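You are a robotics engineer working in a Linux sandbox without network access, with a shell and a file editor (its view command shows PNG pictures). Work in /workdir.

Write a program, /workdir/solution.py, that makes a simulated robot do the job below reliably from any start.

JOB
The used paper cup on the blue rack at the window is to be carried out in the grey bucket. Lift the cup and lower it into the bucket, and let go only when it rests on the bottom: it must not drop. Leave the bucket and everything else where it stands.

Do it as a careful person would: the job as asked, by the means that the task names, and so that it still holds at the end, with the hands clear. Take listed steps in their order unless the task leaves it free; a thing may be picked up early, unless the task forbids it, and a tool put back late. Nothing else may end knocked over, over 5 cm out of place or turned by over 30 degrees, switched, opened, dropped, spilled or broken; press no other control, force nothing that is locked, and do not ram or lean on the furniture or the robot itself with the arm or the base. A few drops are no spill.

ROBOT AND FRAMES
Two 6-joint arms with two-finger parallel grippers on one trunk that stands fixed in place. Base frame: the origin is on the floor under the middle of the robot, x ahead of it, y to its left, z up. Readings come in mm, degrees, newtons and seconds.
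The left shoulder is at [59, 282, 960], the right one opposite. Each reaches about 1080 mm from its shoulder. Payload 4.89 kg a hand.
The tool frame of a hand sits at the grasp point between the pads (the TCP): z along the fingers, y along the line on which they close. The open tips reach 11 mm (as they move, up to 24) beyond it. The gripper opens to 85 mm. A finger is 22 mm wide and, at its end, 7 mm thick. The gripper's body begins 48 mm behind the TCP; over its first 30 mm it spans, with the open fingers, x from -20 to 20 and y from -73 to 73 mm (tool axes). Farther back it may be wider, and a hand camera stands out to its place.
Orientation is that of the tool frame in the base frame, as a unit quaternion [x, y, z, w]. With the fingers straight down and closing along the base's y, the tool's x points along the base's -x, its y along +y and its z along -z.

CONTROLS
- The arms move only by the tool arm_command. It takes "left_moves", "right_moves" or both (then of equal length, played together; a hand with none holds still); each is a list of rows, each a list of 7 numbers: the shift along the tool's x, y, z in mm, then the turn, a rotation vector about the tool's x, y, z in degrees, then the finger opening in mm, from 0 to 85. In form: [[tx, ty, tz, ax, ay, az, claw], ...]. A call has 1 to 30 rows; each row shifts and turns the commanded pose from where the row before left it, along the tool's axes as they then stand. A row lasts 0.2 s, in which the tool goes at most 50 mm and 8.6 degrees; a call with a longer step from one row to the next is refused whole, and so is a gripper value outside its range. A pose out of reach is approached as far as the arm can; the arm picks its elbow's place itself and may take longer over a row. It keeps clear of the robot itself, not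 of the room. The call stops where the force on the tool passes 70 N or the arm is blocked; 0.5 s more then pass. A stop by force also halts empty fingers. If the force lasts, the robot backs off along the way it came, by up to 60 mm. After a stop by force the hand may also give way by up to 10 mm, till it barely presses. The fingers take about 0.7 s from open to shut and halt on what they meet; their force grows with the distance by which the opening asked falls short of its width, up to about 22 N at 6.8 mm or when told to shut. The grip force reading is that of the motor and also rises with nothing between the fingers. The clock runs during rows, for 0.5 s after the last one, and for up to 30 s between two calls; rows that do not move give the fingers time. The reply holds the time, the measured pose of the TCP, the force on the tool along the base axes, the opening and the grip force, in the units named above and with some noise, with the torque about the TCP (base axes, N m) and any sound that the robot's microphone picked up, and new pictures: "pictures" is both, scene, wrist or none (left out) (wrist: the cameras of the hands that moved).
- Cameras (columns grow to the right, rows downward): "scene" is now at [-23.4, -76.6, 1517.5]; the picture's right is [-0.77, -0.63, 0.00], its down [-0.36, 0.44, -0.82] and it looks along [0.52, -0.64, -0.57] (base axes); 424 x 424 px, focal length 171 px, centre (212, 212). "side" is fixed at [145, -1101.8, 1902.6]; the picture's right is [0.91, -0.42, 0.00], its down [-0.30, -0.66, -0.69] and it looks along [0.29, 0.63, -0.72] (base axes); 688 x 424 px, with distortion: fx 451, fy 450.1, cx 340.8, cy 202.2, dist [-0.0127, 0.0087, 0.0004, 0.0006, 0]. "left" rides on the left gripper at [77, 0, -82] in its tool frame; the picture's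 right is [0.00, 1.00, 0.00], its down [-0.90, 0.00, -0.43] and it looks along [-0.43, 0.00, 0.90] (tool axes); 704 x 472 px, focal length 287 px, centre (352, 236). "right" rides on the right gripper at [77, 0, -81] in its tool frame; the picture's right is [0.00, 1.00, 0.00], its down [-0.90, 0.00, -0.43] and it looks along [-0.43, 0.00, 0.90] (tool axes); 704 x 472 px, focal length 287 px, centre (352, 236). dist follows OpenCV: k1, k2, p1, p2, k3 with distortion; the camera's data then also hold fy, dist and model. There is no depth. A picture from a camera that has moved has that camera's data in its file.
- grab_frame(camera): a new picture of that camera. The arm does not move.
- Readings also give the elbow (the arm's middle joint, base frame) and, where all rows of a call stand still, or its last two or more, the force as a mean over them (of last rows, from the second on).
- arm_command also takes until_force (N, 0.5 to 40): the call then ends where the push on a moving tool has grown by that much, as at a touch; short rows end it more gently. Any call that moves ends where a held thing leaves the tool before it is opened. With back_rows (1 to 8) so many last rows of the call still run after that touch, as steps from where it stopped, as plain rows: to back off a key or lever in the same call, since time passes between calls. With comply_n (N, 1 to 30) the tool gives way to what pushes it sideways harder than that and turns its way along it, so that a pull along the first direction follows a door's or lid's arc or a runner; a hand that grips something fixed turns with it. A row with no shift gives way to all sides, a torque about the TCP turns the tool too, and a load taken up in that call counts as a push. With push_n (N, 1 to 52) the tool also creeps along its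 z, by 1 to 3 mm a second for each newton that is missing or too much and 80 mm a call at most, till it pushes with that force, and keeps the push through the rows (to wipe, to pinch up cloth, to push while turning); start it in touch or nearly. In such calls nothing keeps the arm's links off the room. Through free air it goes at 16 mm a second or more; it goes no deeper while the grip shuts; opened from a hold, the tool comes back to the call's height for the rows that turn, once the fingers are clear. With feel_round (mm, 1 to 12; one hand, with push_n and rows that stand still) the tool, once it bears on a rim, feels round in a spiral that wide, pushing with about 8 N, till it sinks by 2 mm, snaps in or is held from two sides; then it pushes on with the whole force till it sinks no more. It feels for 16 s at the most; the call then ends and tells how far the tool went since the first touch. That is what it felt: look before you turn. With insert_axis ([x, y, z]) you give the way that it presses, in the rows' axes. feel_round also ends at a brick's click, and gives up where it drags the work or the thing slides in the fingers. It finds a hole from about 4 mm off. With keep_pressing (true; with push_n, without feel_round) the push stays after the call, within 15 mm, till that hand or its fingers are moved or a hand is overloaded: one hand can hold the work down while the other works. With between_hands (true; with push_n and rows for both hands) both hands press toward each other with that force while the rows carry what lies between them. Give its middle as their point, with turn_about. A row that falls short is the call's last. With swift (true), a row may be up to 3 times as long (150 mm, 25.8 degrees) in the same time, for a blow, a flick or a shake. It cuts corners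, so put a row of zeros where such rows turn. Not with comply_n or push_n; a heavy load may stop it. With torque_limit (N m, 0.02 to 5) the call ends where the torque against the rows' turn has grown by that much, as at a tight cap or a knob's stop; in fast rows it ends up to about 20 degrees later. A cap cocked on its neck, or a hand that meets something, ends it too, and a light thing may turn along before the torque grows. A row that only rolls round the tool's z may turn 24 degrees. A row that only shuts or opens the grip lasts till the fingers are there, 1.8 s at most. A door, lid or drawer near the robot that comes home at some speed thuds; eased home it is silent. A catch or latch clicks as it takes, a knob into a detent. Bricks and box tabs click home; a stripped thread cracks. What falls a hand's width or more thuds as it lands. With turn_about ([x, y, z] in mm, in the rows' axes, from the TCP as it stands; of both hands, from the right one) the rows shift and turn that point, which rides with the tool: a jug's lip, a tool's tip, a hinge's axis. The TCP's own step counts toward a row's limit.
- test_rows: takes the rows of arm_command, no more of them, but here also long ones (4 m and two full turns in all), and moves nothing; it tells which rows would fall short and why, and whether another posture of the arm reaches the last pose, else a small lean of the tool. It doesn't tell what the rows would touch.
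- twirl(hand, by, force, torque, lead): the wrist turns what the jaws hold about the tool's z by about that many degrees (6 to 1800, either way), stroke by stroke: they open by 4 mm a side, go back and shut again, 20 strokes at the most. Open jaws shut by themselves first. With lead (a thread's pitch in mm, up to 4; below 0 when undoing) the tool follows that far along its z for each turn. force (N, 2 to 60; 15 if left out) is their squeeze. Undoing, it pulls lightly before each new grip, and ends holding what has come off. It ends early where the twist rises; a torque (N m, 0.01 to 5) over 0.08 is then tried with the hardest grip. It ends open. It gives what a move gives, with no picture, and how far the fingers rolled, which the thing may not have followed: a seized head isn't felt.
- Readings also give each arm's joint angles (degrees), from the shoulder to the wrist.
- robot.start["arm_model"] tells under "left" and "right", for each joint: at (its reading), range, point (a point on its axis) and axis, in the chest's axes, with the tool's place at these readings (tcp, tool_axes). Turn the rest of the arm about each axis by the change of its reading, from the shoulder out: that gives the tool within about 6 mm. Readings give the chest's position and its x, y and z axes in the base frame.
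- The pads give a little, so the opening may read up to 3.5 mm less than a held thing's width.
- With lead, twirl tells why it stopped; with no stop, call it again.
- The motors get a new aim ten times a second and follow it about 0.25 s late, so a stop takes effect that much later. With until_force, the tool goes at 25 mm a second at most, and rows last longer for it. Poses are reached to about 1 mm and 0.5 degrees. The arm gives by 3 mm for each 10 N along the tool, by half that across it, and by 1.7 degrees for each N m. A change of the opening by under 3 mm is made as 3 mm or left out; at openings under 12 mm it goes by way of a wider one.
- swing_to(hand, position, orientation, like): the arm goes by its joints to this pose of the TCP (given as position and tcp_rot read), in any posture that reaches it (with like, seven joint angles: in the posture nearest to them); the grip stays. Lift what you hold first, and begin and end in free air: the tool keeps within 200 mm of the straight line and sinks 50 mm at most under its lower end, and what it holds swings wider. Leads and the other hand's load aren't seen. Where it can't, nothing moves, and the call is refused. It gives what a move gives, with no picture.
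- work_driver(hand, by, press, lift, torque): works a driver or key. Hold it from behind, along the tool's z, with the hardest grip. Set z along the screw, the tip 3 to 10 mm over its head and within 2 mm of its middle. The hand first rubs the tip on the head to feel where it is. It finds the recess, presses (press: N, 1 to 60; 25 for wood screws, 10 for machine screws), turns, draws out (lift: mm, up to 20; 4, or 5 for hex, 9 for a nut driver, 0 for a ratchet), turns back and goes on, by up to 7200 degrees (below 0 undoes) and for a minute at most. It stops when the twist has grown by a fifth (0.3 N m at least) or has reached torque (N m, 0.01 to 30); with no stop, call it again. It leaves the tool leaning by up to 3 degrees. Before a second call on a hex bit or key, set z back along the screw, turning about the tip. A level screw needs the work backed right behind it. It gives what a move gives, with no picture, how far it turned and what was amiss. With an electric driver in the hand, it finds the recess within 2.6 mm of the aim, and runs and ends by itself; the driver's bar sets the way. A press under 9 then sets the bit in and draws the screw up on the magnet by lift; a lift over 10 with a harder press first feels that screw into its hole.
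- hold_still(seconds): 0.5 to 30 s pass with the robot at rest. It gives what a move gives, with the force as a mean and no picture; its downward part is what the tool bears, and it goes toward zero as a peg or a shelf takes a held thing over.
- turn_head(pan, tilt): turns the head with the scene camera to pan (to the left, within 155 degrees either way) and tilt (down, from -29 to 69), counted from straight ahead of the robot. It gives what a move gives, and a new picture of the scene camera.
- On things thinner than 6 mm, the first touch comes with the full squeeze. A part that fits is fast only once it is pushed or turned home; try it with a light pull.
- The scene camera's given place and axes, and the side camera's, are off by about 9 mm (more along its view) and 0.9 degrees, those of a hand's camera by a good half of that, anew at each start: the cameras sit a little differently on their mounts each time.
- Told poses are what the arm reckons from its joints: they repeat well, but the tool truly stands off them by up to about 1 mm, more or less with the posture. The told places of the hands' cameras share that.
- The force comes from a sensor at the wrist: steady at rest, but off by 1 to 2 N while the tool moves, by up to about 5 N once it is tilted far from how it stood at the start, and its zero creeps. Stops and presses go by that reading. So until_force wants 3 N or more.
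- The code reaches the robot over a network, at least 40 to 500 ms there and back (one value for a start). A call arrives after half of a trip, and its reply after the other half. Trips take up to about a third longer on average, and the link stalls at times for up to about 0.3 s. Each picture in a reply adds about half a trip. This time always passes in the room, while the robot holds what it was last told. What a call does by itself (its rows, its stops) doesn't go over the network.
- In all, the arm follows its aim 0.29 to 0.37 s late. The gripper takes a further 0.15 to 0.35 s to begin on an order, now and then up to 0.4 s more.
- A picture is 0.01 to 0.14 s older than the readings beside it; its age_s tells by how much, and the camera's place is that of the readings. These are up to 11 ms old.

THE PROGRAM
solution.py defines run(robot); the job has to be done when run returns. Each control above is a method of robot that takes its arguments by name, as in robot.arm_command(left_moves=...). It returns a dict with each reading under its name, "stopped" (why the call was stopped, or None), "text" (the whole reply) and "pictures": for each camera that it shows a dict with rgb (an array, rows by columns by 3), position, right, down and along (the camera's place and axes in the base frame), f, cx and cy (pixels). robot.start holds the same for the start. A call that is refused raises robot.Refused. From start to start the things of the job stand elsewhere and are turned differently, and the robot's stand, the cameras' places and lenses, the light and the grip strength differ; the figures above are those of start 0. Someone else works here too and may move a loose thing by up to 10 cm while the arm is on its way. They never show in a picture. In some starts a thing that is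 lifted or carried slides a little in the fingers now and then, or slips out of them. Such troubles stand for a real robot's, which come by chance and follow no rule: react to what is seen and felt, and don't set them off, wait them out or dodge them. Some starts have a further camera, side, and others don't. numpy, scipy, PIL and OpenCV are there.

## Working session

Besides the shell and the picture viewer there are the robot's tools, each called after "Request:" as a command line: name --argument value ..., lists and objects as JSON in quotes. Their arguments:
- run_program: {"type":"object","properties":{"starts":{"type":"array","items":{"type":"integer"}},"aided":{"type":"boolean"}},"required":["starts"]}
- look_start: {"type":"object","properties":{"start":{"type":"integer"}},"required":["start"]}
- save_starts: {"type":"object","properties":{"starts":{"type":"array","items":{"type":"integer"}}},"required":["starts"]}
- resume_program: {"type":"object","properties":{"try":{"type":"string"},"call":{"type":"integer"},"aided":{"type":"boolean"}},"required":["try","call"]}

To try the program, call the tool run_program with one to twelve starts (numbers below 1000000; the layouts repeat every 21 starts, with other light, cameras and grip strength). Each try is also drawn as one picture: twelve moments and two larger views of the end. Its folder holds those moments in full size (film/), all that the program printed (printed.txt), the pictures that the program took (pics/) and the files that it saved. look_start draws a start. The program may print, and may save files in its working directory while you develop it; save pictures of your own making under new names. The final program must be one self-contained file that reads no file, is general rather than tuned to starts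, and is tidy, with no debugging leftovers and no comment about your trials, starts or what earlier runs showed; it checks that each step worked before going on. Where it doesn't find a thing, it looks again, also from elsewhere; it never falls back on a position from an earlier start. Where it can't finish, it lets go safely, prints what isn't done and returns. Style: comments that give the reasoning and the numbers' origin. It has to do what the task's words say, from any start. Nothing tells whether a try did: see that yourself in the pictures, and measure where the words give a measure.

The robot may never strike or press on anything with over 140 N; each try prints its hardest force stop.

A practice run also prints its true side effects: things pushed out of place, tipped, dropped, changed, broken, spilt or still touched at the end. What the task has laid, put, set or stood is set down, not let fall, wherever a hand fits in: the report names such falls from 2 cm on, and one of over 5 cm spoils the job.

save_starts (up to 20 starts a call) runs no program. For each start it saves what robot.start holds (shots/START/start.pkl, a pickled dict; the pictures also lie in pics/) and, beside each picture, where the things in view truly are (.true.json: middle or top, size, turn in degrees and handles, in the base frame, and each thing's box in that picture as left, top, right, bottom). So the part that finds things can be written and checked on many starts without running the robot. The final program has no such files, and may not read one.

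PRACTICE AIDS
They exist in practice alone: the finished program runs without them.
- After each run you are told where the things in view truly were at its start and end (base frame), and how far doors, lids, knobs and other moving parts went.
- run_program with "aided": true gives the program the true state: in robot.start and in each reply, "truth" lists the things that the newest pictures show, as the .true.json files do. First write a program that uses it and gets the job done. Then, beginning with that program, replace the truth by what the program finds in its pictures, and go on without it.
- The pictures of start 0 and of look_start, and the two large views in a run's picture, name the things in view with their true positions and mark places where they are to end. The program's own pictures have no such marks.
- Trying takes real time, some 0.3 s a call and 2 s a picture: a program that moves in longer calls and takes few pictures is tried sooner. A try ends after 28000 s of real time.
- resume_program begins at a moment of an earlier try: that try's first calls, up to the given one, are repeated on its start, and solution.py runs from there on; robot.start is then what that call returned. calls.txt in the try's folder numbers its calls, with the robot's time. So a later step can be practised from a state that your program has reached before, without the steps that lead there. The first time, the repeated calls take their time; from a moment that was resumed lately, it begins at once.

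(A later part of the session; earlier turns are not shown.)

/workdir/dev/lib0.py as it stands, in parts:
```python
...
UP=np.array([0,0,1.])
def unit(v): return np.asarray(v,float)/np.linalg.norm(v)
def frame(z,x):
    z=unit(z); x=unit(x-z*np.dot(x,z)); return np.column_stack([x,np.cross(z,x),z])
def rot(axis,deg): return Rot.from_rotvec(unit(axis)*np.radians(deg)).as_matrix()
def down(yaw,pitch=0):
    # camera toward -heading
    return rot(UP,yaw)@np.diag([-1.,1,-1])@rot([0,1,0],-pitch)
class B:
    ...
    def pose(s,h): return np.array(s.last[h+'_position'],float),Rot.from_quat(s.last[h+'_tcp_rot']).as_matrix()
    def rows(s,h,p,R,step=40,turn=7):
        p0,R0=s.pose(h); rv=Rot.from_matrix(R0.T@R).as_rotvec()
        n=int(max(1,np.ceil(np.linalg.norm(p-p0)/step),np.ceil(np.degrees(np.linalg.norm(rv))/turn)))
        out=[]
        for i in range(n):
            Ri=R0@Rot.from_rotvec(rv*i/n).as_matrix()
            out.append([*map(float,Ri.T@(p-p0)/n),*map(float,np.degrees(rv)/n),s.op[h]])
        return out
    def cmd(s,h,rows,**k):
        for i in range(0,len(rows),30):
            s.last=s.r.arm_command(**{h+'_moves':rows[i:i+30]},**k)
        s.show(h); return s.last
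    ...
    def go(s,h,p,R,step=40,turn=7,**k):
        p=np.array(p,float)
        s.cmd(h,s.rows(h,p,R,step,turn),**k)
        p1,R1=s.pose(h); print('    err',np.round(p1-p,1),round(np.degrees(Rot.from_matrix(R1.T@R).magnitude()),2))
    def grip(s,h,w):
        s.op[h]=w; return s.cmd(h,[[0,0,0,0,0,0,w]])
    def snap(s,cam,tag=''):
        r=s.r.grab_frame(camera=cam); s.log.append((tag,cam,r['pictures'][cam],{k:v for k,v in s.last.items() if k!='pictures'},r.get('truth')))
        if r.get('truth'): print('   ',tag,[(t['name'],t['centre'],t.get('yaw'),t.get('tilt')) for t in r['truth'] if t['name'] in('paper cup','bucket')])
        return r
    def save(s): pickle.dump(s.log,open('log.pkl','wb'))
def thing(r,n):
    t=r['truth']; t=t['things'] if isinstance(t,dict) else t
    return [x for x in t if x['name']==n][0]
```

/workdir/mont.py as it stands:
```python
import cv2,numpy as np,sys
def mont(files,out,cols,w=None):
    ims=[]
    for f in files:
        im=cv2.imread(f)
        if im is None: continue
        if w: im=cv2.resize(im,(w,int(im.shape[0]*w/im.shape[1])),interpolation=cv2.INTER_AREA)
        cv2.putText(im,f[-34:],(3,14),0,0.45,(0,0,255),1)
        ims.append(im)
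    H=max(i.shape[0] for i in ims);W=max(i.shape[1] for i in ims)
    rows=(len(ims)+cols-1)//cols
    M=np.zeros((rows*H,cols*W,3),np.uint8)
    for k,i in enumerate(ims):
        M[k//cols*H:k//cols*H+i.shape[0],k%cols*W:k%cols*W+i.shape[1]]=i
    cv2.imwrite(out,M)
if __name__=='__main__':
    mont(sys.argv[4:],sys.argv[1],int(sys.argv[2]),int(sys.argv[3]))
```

View /tmp/a.jpg

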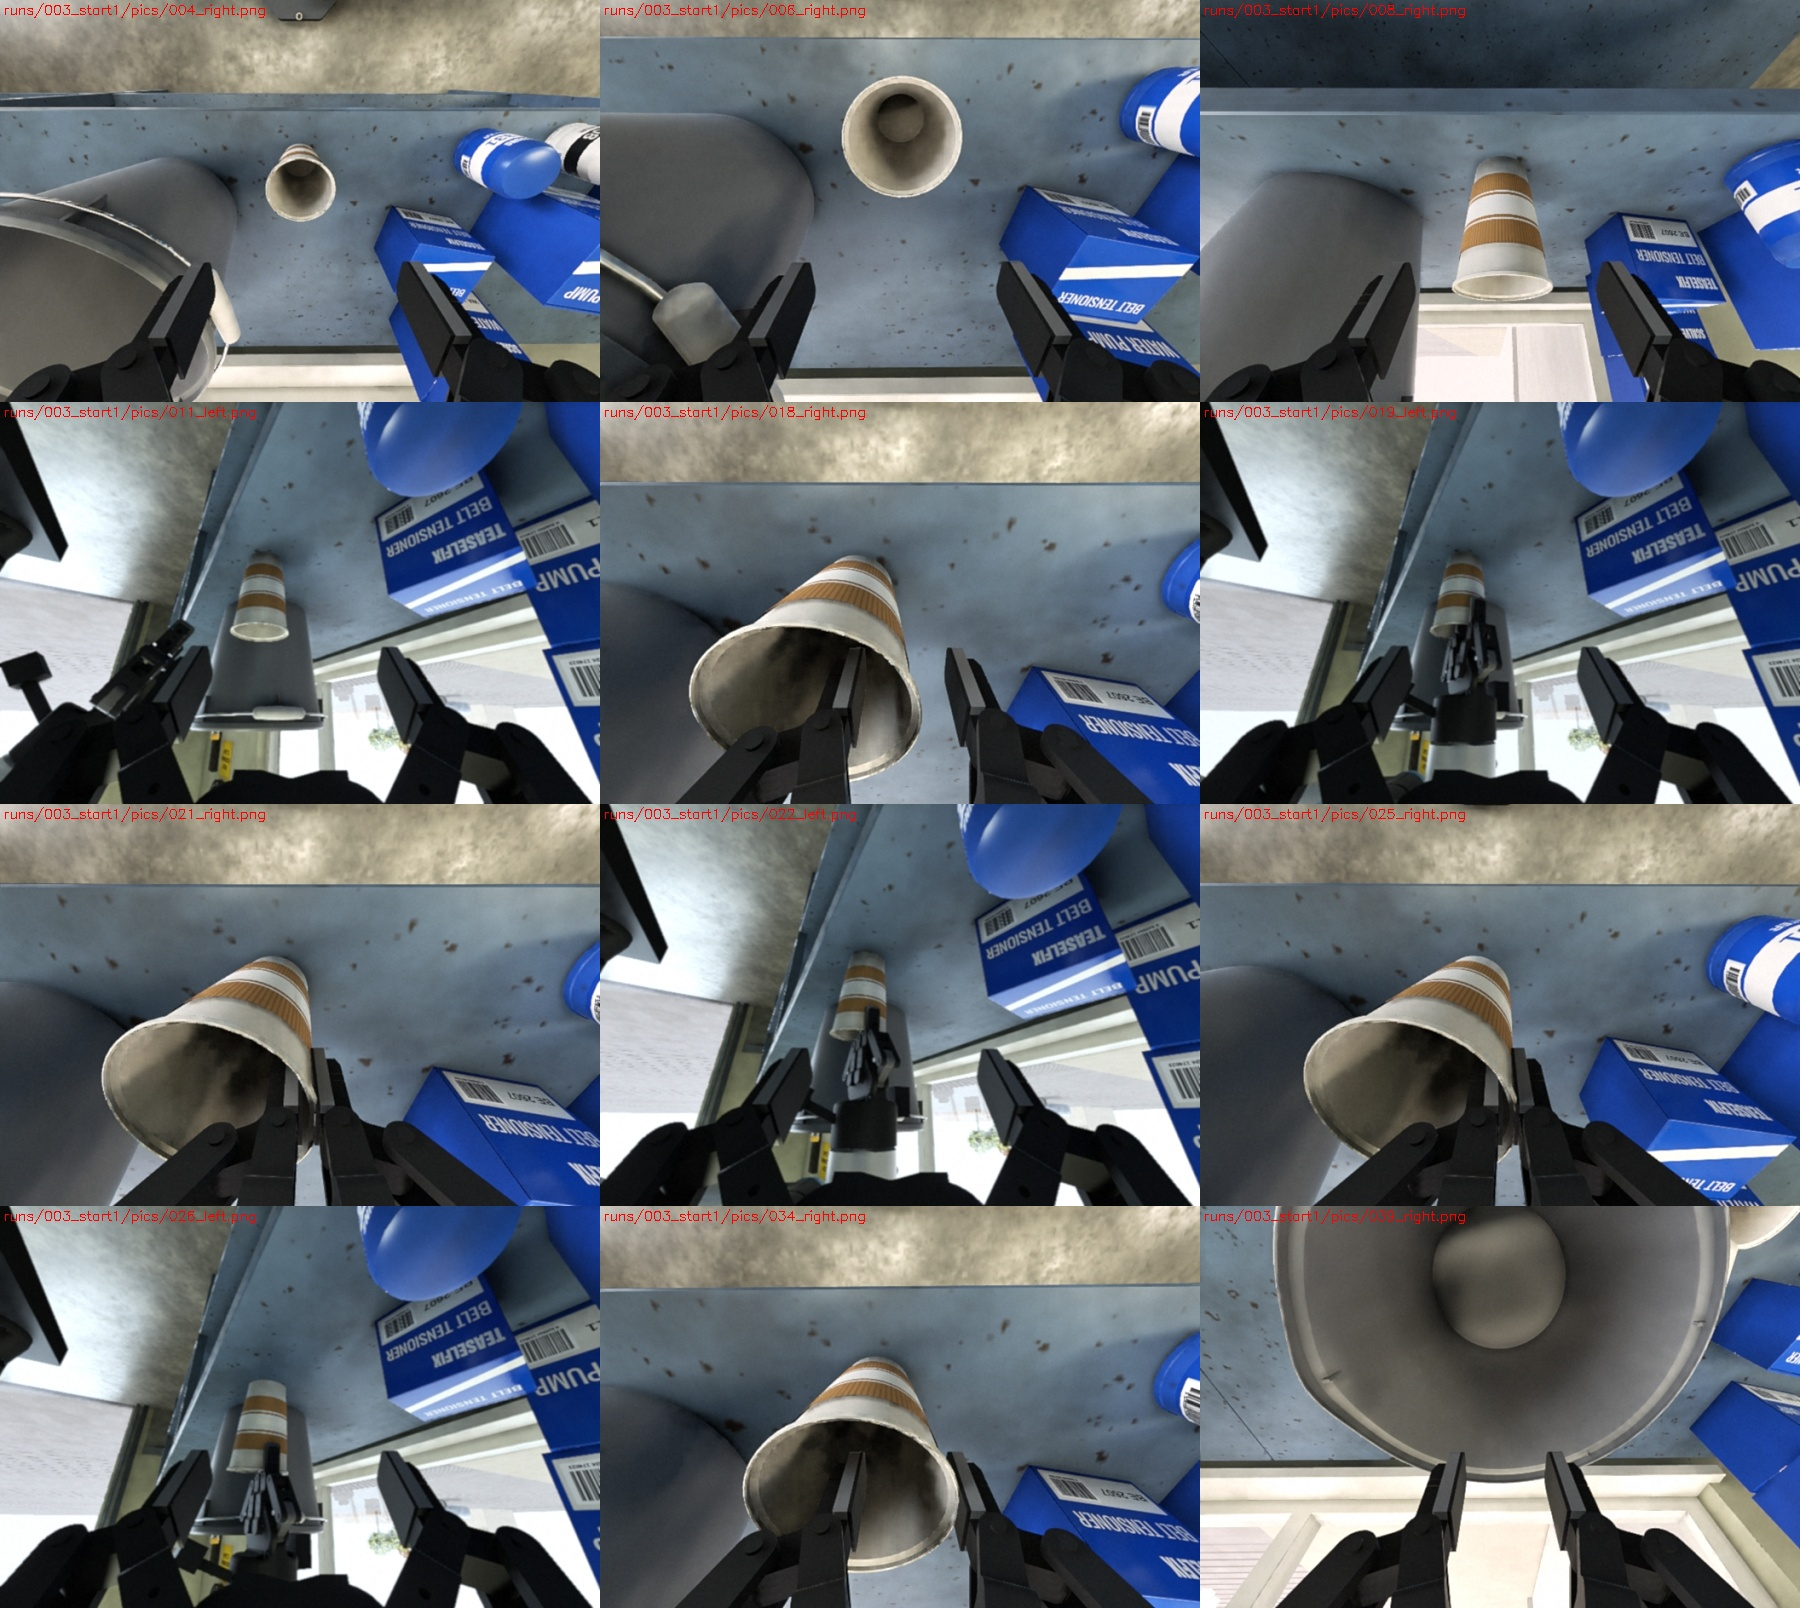

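```bash
cd /workdir; cat > dev/e2.py <<'E'
def run(robot):
    b=B(robot)
    c=np.array(thing(robot.start,'paper cup')['centre']); k=np.array(thing(robot.start,'bucket')['centre'])
    b.go('left',[330,420,1420],down(0))
    b.go('right',[480,-100,1300],down(0))
    # left camera looks along -y, level
    b.go('left',[480,300,1400],rot(UP,-90)@down(0,64.6)); b.snap('left','side open')
    b.go('right',[480,-100,1300],down(-90));b.snap('left','back open')
    b.grip('right',0);b.snap('left','back shut')
    b.go('right',[480,-100,1300],down(0));b.snap('left','side shut')
    b.grip('right',40)
    b.go('right',[480,-100,1300],down(90));b.snap('left','front 40')
    b.go('left',[330,420,1420],down(0))
    b.go('right',[480,-100,1330],down(0,0))
    b.go('right',[k[0]-60,k[1],1400],down(0,10)); b.snap('right','l')
    b.go('right',[k[0]-260,k[1],1150],down(0,50)); b.snap('right','l')
    b.go('right',[k[0]-260,k[1],1330],down(0,20))
    b.go('right',[k[0]+20,k[1],1300],down(0,10)); b.snap('right','l')
    b.grip('right',0)
    b.go('right',[k[0]+25,k[1],1100],down(0,0),until_force=3); b.snap('right','l')
    b.go('right',[k[0]+25,k[1],960],down(0,0),until_force=3); b.snap('right','l');b.snap('side','l')
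    b.go('right',[k[0]+25,k[1],1100],down(0,0))
    b.go('right',[k[0]+25,k[1],1100],down(0,-20))
    b.go('right',[k[0]+10,k[1],1100],down(0,-20))
    b.go('right',[k[0]+10,k[1],960],down(0,-20),until_force=3); b.snap('right','l');b.snap('side','l')
    b.go('right',[k[0]+10,k[1],1100],down(0,-20))
    b.go('right',[k[0]+25,k[1],1100],down(0,0))
    b.go('right',[k[0]+20,k[1],1300],down(0,10))
    b.save()
E
cat dev/lib0.py dev/e2.py > solution.py
```

```text
(no output)
```

Request:
run_program --starts '[5]' --aided true

```text
start 5: the program ran to its end; ended at 70 s after 37 calls; force stops 0; side effects: none; picture: runs/004_start5/film.png
truly, at the start (base frame, mm): paper cup middle [595.0, -6.0, 1036.0], turned -16.0 degrees; bucket middle [640.0, -224.0, 1102.0], turned 2.0 degrees; bucket handle middle [644.0, -357.0, 1208.0], turned to 93.0 degrees (shut 93.0, open -93.0)
truly, at the end (base frame, mm): paper cup middle [595.0, -6.0, 1036.0], turned -16.0 degrees; bucket middle [639.0, -220.0, 1102.0], turned -1.0 degrees; bucket handle middle [636.0, -353.0, 1208.0], turned to 93.0 degrees (shut 93.0, open -93.0); belt tensioner box middle [740.0, 100.0, 1030.0], turned -102.0 degrees
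truly, parts that move: bucket handle turns from 93 (shut) to -93 (open) degrees: 93 at the start, 93 to 93 on the way, 93 at the end
.1] w 40.0 0.0 stop None
    err [ 1.2  1.5 -0.6] 0.52
    l [('paper cup', [595.0, -6.0, 1036.0], -16.0, 0), ('bucket', [640.0, -224.0, 1102.0], 2.0, 0)]
38.1 right [379.8, -223.3, 1329.7] F [-0.3, -0.1, 0.2] T [-0.01, -0.02, -0.01] w 40.0 0.0 stop None
    err [-0.2  0.7 -0.3] 0.37
40.5 right [660.5, -223.9, 1299.9] F [0.2, 0.1, -0.4] T [-0.03, 0.0, -0.01] w 40.0 0.1 stop None
    err [ 0.5  0.1 -0.1] 0.21
    l [('paper cup', [595.0, -6.0, 1036.0], -16.0, 0), ('bucket', [640.0, -224.0, 1102.0], 2.0, 0)]
42.3 right [660.5, -224.1, 1299.6] F [0.0, 0.0, -0.2] T [-0.01, 0.02, -0.02] w 0.0 32.9 stop None
51.1 right [664.3, -223.2, 1100.3] F [0.4, -0.1, -0.1] T [0.03, 0.06, 0.0] w 0.0 32.9 stop None
    err [-0.7  0.8  0.3] 0.36
    l [('paper cup', [595.0, -6.0, 1036.0], -16.0, 0), ('bucket', [640.0, -224.0, 1102.0], 2.0, 0)]
55.8 right [667.7, -225.0, 1054.7] F [-0.1, -0.2, -0.3] T [0.04, -0.01, -0.01] w 0.0 32.8 stop stopped in row 3 (right hand): the arm was blocked (forearm on something outside); the commanded pose is now the measured one
    err [ 2.7 -1.  94.7] 1.24
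    l [('paper cup', [595.0, -6.0, 1036.0], -16.0, 0), ('bucket', [642.0, -223.0, 1102.0], 1.0, 0)]
    l [('paper cup', [595.0, -6.0, 1036.0], -16.0, 0), ('bucket', [642.0, -223.0, 1102.0], 1.0, 0)]
57.4 right [664.4, -223.8, 1100.1] F [0.2, -0.3, -0.6] T [0.02, 0.03, -0.01] w 0.0 32.9 stop None
    err [-0.6  0.2  0.1] 0.26
58.8 right [665.1, -224.0, 1100.1] F [0.1, -0.4, 0.2] T [0.07, 0.01, 0.0] w 0.0 33.6 stop None
    err [0.1 0.  0.1] 0.23
59.8 right [650.6, -224.7, 1099.6] F [0.3, -0.1, -0.1] T [0.05, 0.04, 0.01] w 0.0 33.3 stop None
    err [ 0.6 -0.7 -0.4] 0.23
65.3 right [651.9, -225.1, 1033.5] F [-0.2, -0.3, -0.2] T [0.04, -0.03, 0.01] w 0.0 33.5 stop stopped in row 3 (right hand): the arm was blocked (forearm on something outside); the commanded pose is now the measured one
    err [ 1.9 -1.1 73.5] 1.6
    l [('paper cup', [595.0, -6.0, 1036.0], -16.0, 0), ('bucket', [639.0, -220.0, 1102.0], -1.0, 0)]
    l [('paper cup', [595.0, -6.0, 1036.0], -16.0, 0), ('bucket', [639.0, -220.0, 1102.0], -1.0, 0)]
66.8 right [649.8, -224.0, 1099.9] F [0.3, -0.7, -0.6] T [0.1, 0.06, -0.02] w 0.0 32.9 stop None
    err [-0.2  0.  -0.1] 0.22
68.2 right [665.2, -224.1, 1100.0] F [-0.5, -0.1, 0.0] T [0.0, -0.08, -0.01] w 0.0 33.1 stop None
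    err [ 0.2 -0.1  0. ] 0.47
70.2 right [659.6, -223.9, 1299.3] F [-0.2, 0.1, -0.8] T [-0.02, -0.06, -0.02] w 0.0 32.9 stop None
    err [-0.4  0.1 -0.7] 0.46
```

```bash
cd /workdir; ls runs/004_start5/pics/*.png | tr '\n' ' '; python3 mont.py /tmp/a.jpg 3 640 $(ls runs/004_start5/pics/0*.png | grep -v 000_ | head -12)
```

```text
runs/004_start5/pics/000_left.png runs/004_start5/pics/000_right.png runs/004_start5/pics/000_scene.png runs/004_start5/pics/000_side.png runs/004_start5/pics/005_left.png runs/004_start5/pics/007_left.png runs/004_start5/pics/010_left.png runs/004_start5/pics/012_left.png runs/004_start5/pics/016_left.png runs/004_start5/pics/022_right.png runs/004_start5/pics/024_right.png runs/004_start5/pics/028_right.png runs/004_start5/pics/032_right.png runs/004_start5/pics/034_right.png runs/004_start5/pics/035_side.png runs/004_start5/pics/042_right.png runs/004_start5/pics/043_side.png 
```

View /tmp/a.jpg

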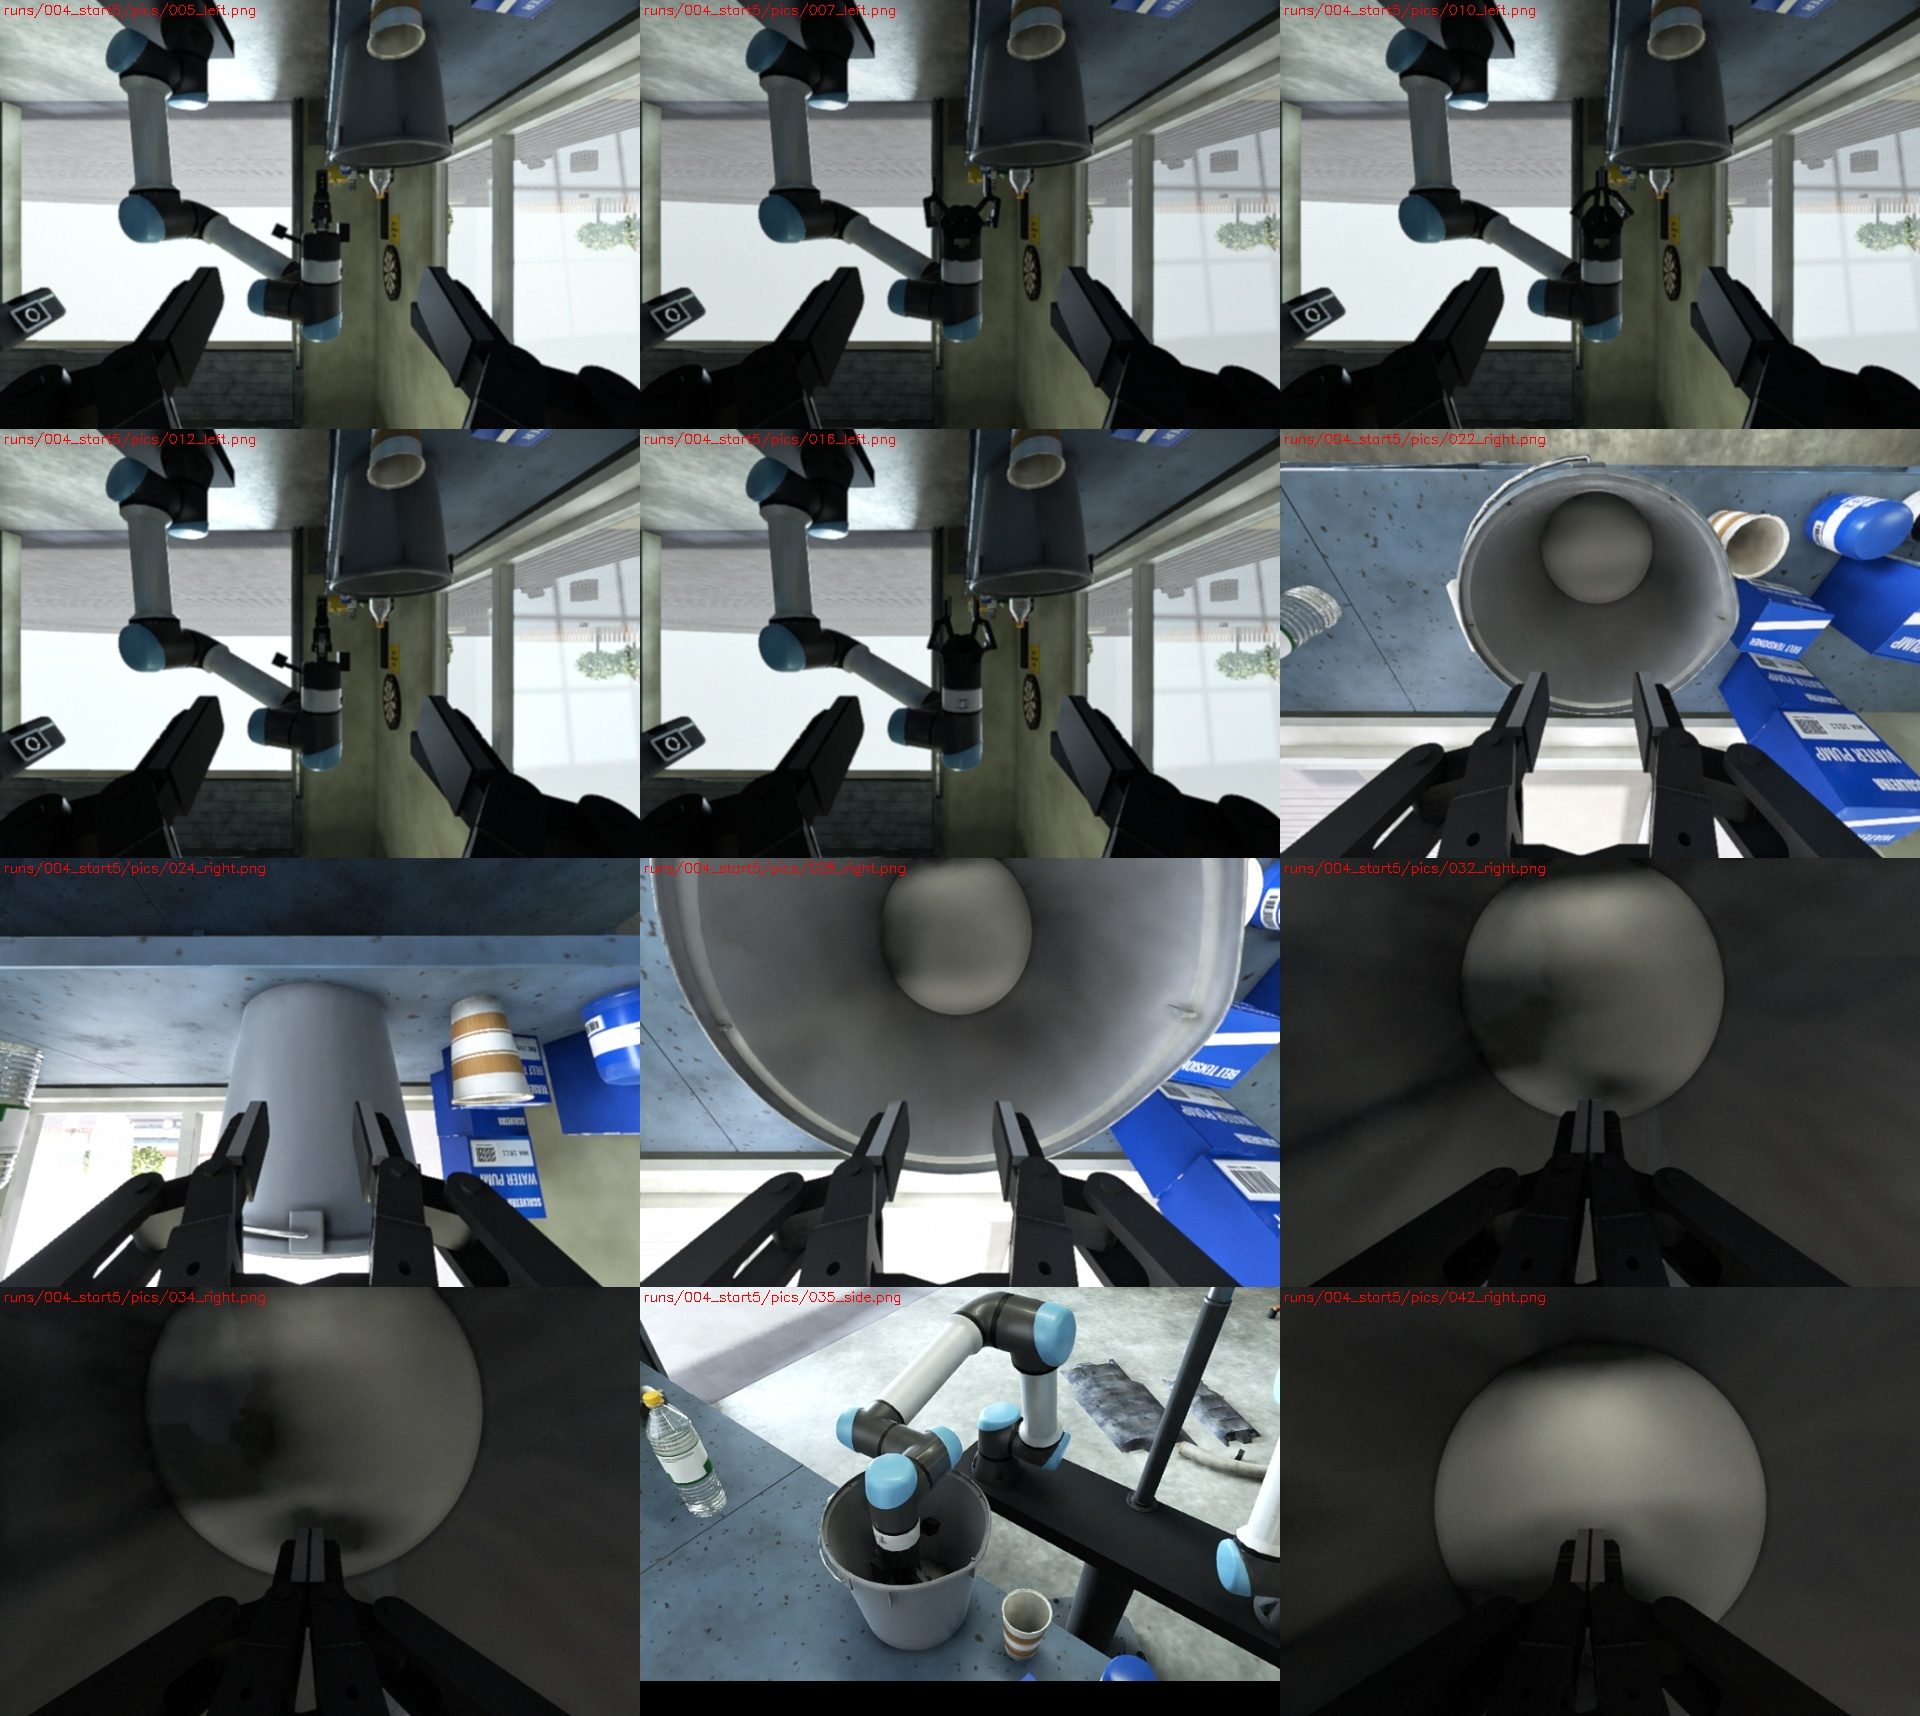

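```bash
cd /workdir; cat > /tmp/m.py <<'E'
import pickle,cv2,numpy as np
from scipy.spatial.transform import Rotation as Rot
L=pickle.load(open('runs/004_start5/log.pkl','rb'))
def proj(c,P):
    d=P-c['position'];z=d@c['along']
    return np.stack([c['cx']+c['f']*(d@c['right'])/z,c['cy']+c['f']*(d@c['down'])/z],-1)
outs=[]
for i,ax in((0,0),(1,1),(2,1),(4,1)):
    tag,cam,c,last,_=L[i]
    p=np.array(last['right_position']);R=Rot.from_quat(last['right_tcp_rot']).as_matrix()
    a,z=np.meshgrid(np.arange(-110,190 if ax==0 else 110,.5),np.arange(-320,40,.5))
    P=p+a[...,None]*R[:,ax]+z[...,None]*R[:,2]
    uv=proj(c,P).astype('f4')
    im=cv2.remap(c['rgb'][...,::-1].copy(),uv[...,0],uv[...,1],cv2.INTER_CUBIC)
    im=(255*(im/255.)**0.5).astype('u1')
    for k in range(-100,200,20):
        x=int((k+110)*2);cv2.line(im,(x,0),(x,im.shape[0]),(0,0,255) if k%100==0 else (0,160,0),1)
    for k in range(-300,40,20):
        y=int((k+320)*2);cv2.line(im,(0,y),(im.shape[1],y),(0,0,255) if k%100==0 else (0,160,0),1)
    outs.append(im)
cv2.imwrite('/tmp/a.jpg',np.hstack(outs))
outs=[]
t=np.linspace(0,2*np.pi,120)
for i in(5,6,7,8):
    tag,cam,c,last,_=L[i]
    im=cv2.resize(c['rgb'][...,::-1].copy(),None,fx=1.3,fy=1.3)
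    for r,z,col in((132,1235,(0,0,255)),(120,1215,(0,255,0)),(92,976,(255,0,255))):
        P=np.stack([640+r*np.cos(t),-224+r*np.sin(t),z+0*t],-1)
        for u in proj(c,P): cv2.circle(im,tuple(int(x) for x in (u+0)*1.3),1,col,-1)
    outs.append(im)
cv2.imwrite('/tmp/b.jpg',np.vstack([np.hstack(outs[:2]),np.hstack(outs[2:])]))
E
python3 /tmp/m.py
```

```text
(no output)
```

View /tmp/a.jpg

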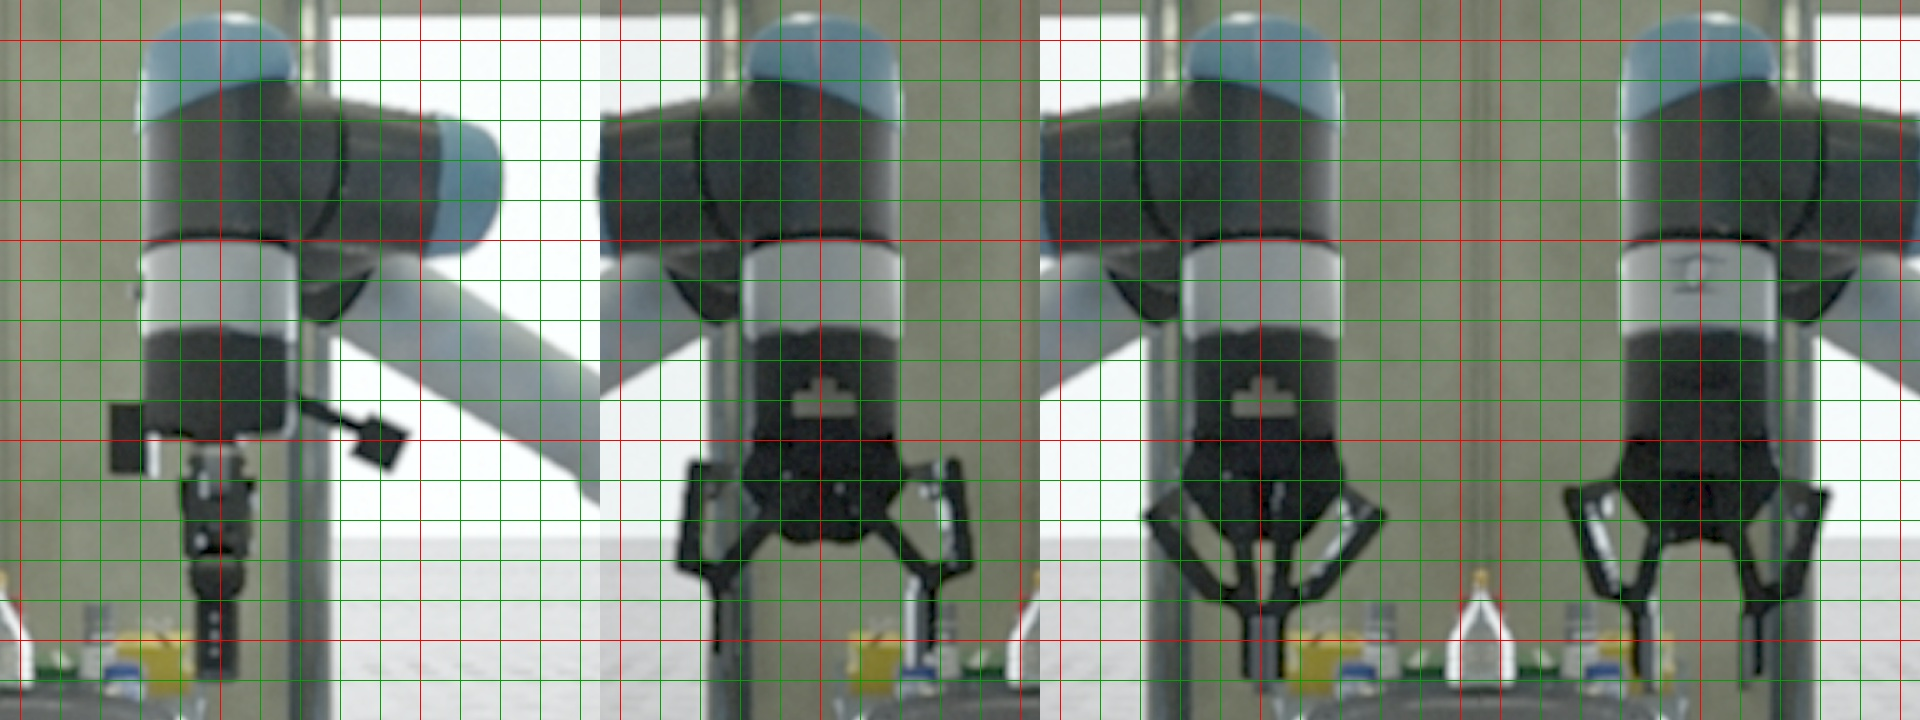

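View /tmp/b.jpg

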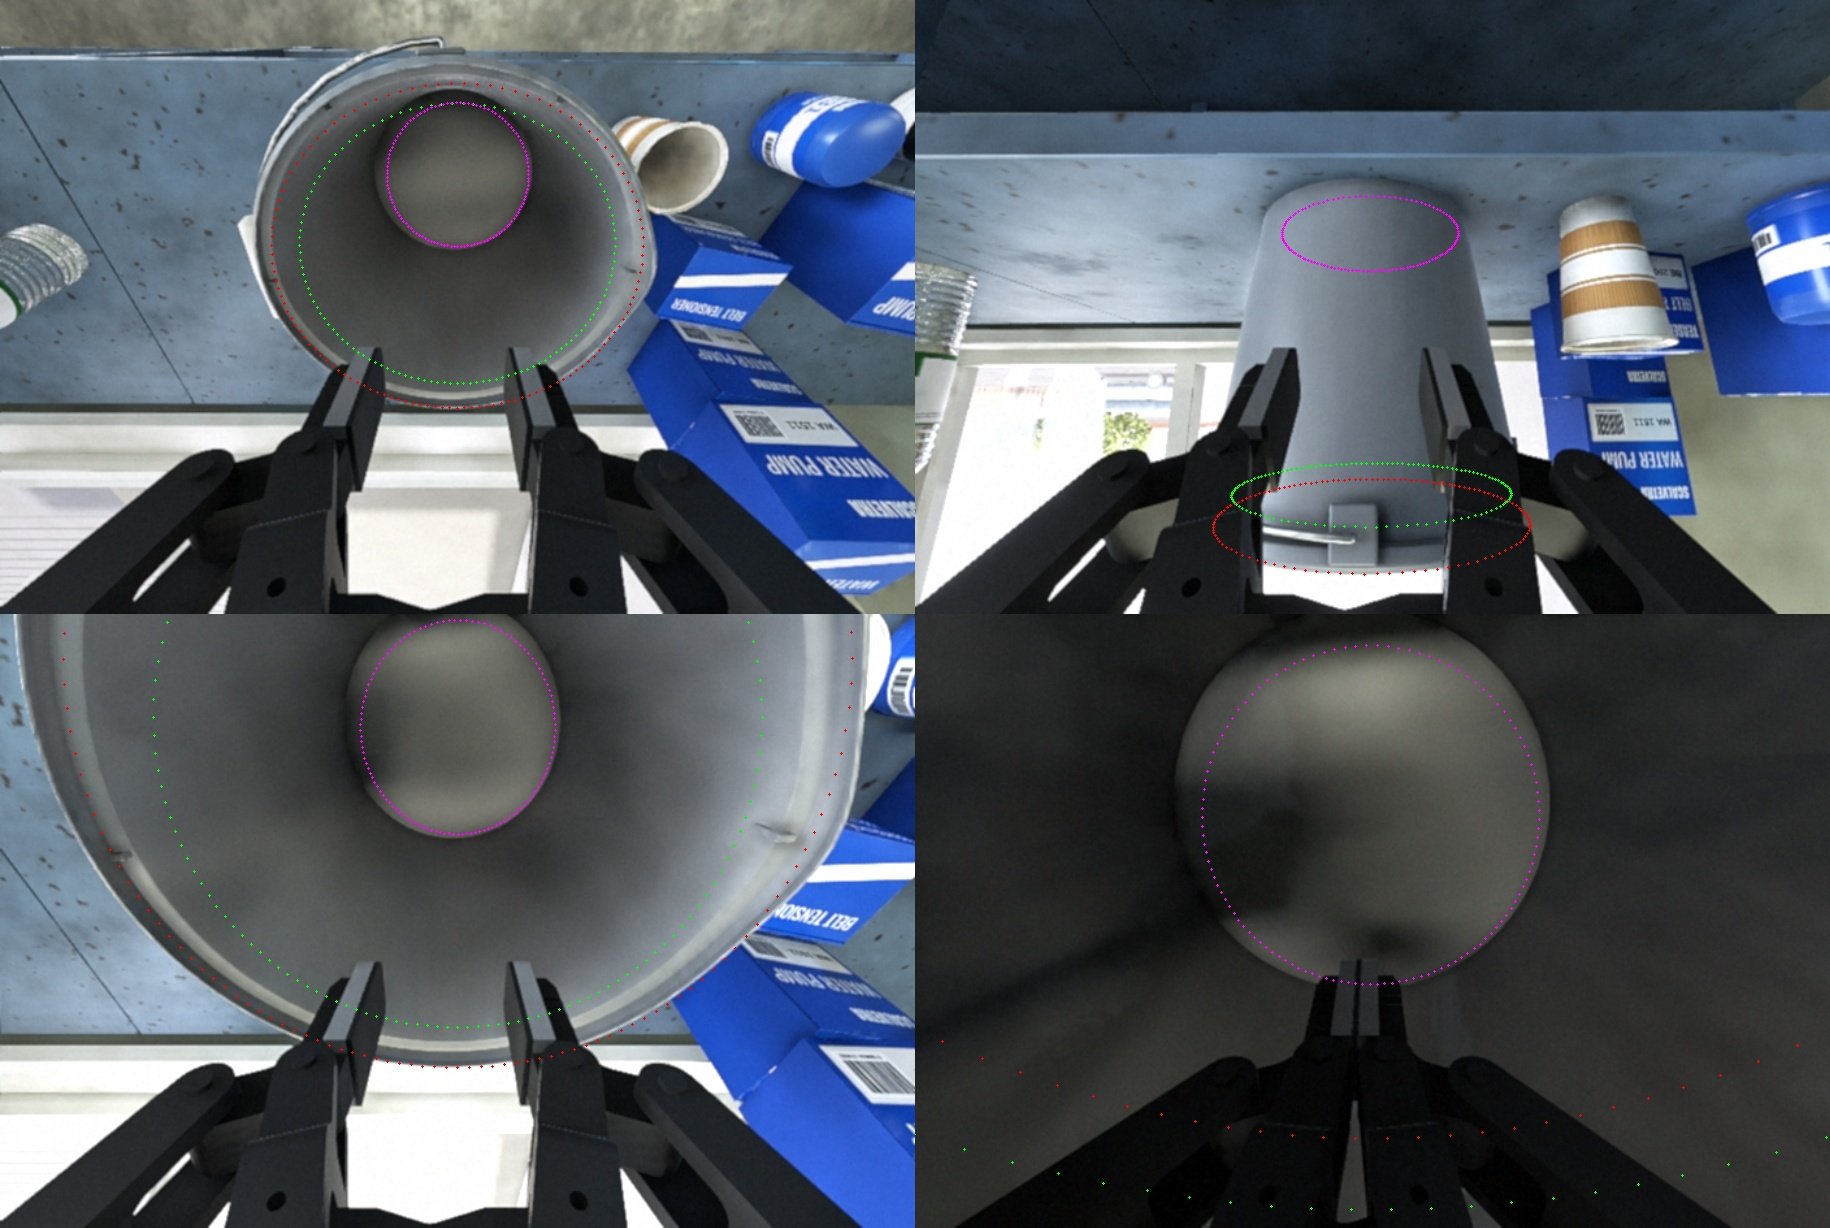

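```bash
cd /workdir; cat > dev/e3.py <<'E'
BASE=np.array([60,-420,960.])
def kin(p,R):
    w3=p-242*R[:,2]; d=(w3-BASE)[:2]
    q=np.arctan2(d[1],d[0])-np.arcsin(134/np.linalg.norm(d))
    e=np.array([np.cos(q),np.sin(q),0]); n=np.cross(UP,e)
    w1=w3-100*unit(np.cross(R[:,2],n))
    return 817-np.hypot((w1-BASE)@e,(w1-BASE)[2]),e,n
def lean(p,R,piv):
    n=kin(p,R)[2]
    for a in range(0,60):
        Q=rot(n,-a); P=piv+Q@(p-piv)
        if kin(P,Q@R)[0]>14: break
    return P,Q@R
def follow(b,h,poses,**k):
    p0,R0=b.pose(h); rows=[]
    for p,R in poses:
        rv=Rot.from_matrix(R0.T@R).as_rotvec()
        n=int(max(1,np.ceil(np.linalg.norm(p-p0)/40),np.ceil(np.degrees(np.linalg.norm(rv))/7)))
        for i in range(n):
            Ri=R0@Rot.from_rotvec(rv*i/n).as_matrix()
            rows.append([*map(float,Ri.T@(p-p0)/n),*map(float,np.degrees(rv)/n),b.op[h]])
        p0,R0=p,R
    b.cmd(h,rows,**k)
def line(a,c,step=30):
    n=int(np.ceil(np.linalg.norm(c-a)/step)); return [a+(c-a)*(i+1)/n for i in range(n)]
def pinch(c):
    e=kin(c,down(0))[1]
    z=unit(-UP+np.tan(np.radians(7))*e)
    R=frame(z,np.cross(UP,e))
    return c+UP*58-e*38.5,R
def rel(b):
    r=b.snap('right','')
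    try: t=thing(r,'paper cup')
    except IndexError: print('cup not seen'); return
    p,R=b.pose('right'); print('      in hand',np.round(R.T@(t['centre']-p),1),'tilt',t['tilt'])
def run(robot):
    b=B(robot); H='right'
    c=np.array(thing(robot.start,'paper cup')['centre']); k=np.array(thing(robot.start,'bucket')['centre'])
    b.go('left',[250,600,1420],down(30))
    b.op[H]=44
    for i in range(4):
        p,R=pinch(c)
        follow(b,H,[lean(p+UP*(200 if i==0 else 70),R,c)])
        r=b.snap(H,'hover'); c=np.array(thing(r,'paper cup')['centre'])
        if i and np.linalg.norm(pinch(c)[0]-p)<3: break
    follow(b,H,[(p+UP*40,R),(p,R)])
    rel(b)
    b.grip(H,0); rel(b)
    def held(x):
        p,R=pinch(x); return lean(p,R,x)
    top=np.array([c[0],c[1],1235+66+30.])
    follow(b,H,[held(x) for x in line(c,c+UP*40)]); rel(b)
    follow(b,H,[held(x) for x in line(c+UP*40,top)]); rel(b)
    k=np.array(thing(robot.grab_frame(camera='scene'),'bucket')['centre'])
    k2=np.array([k[0],k[1],top[2]])-15*kin(k,down(0))[2]
    follow(b,H,[held(x) for x in line(top,k2)]); rel(b)
    low=np.array([k2[0],k2[1],1036+45.])
    follow(b,H,[held(x) for x in line(k2,low)]); rel(b)
    b.go(H,b.pose(H)[0]-UP*55,b.pose(H)[1],step=3,until_force=3); rel(b)
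    b.grip(H,30); rel(b)
    follow(b,H,[held(x) for x in line(low,k2)]); rel(b)
    b.save()
E
cat dev/lib0.py dev/e3.py > solution.py
```

```text
(no output)
```

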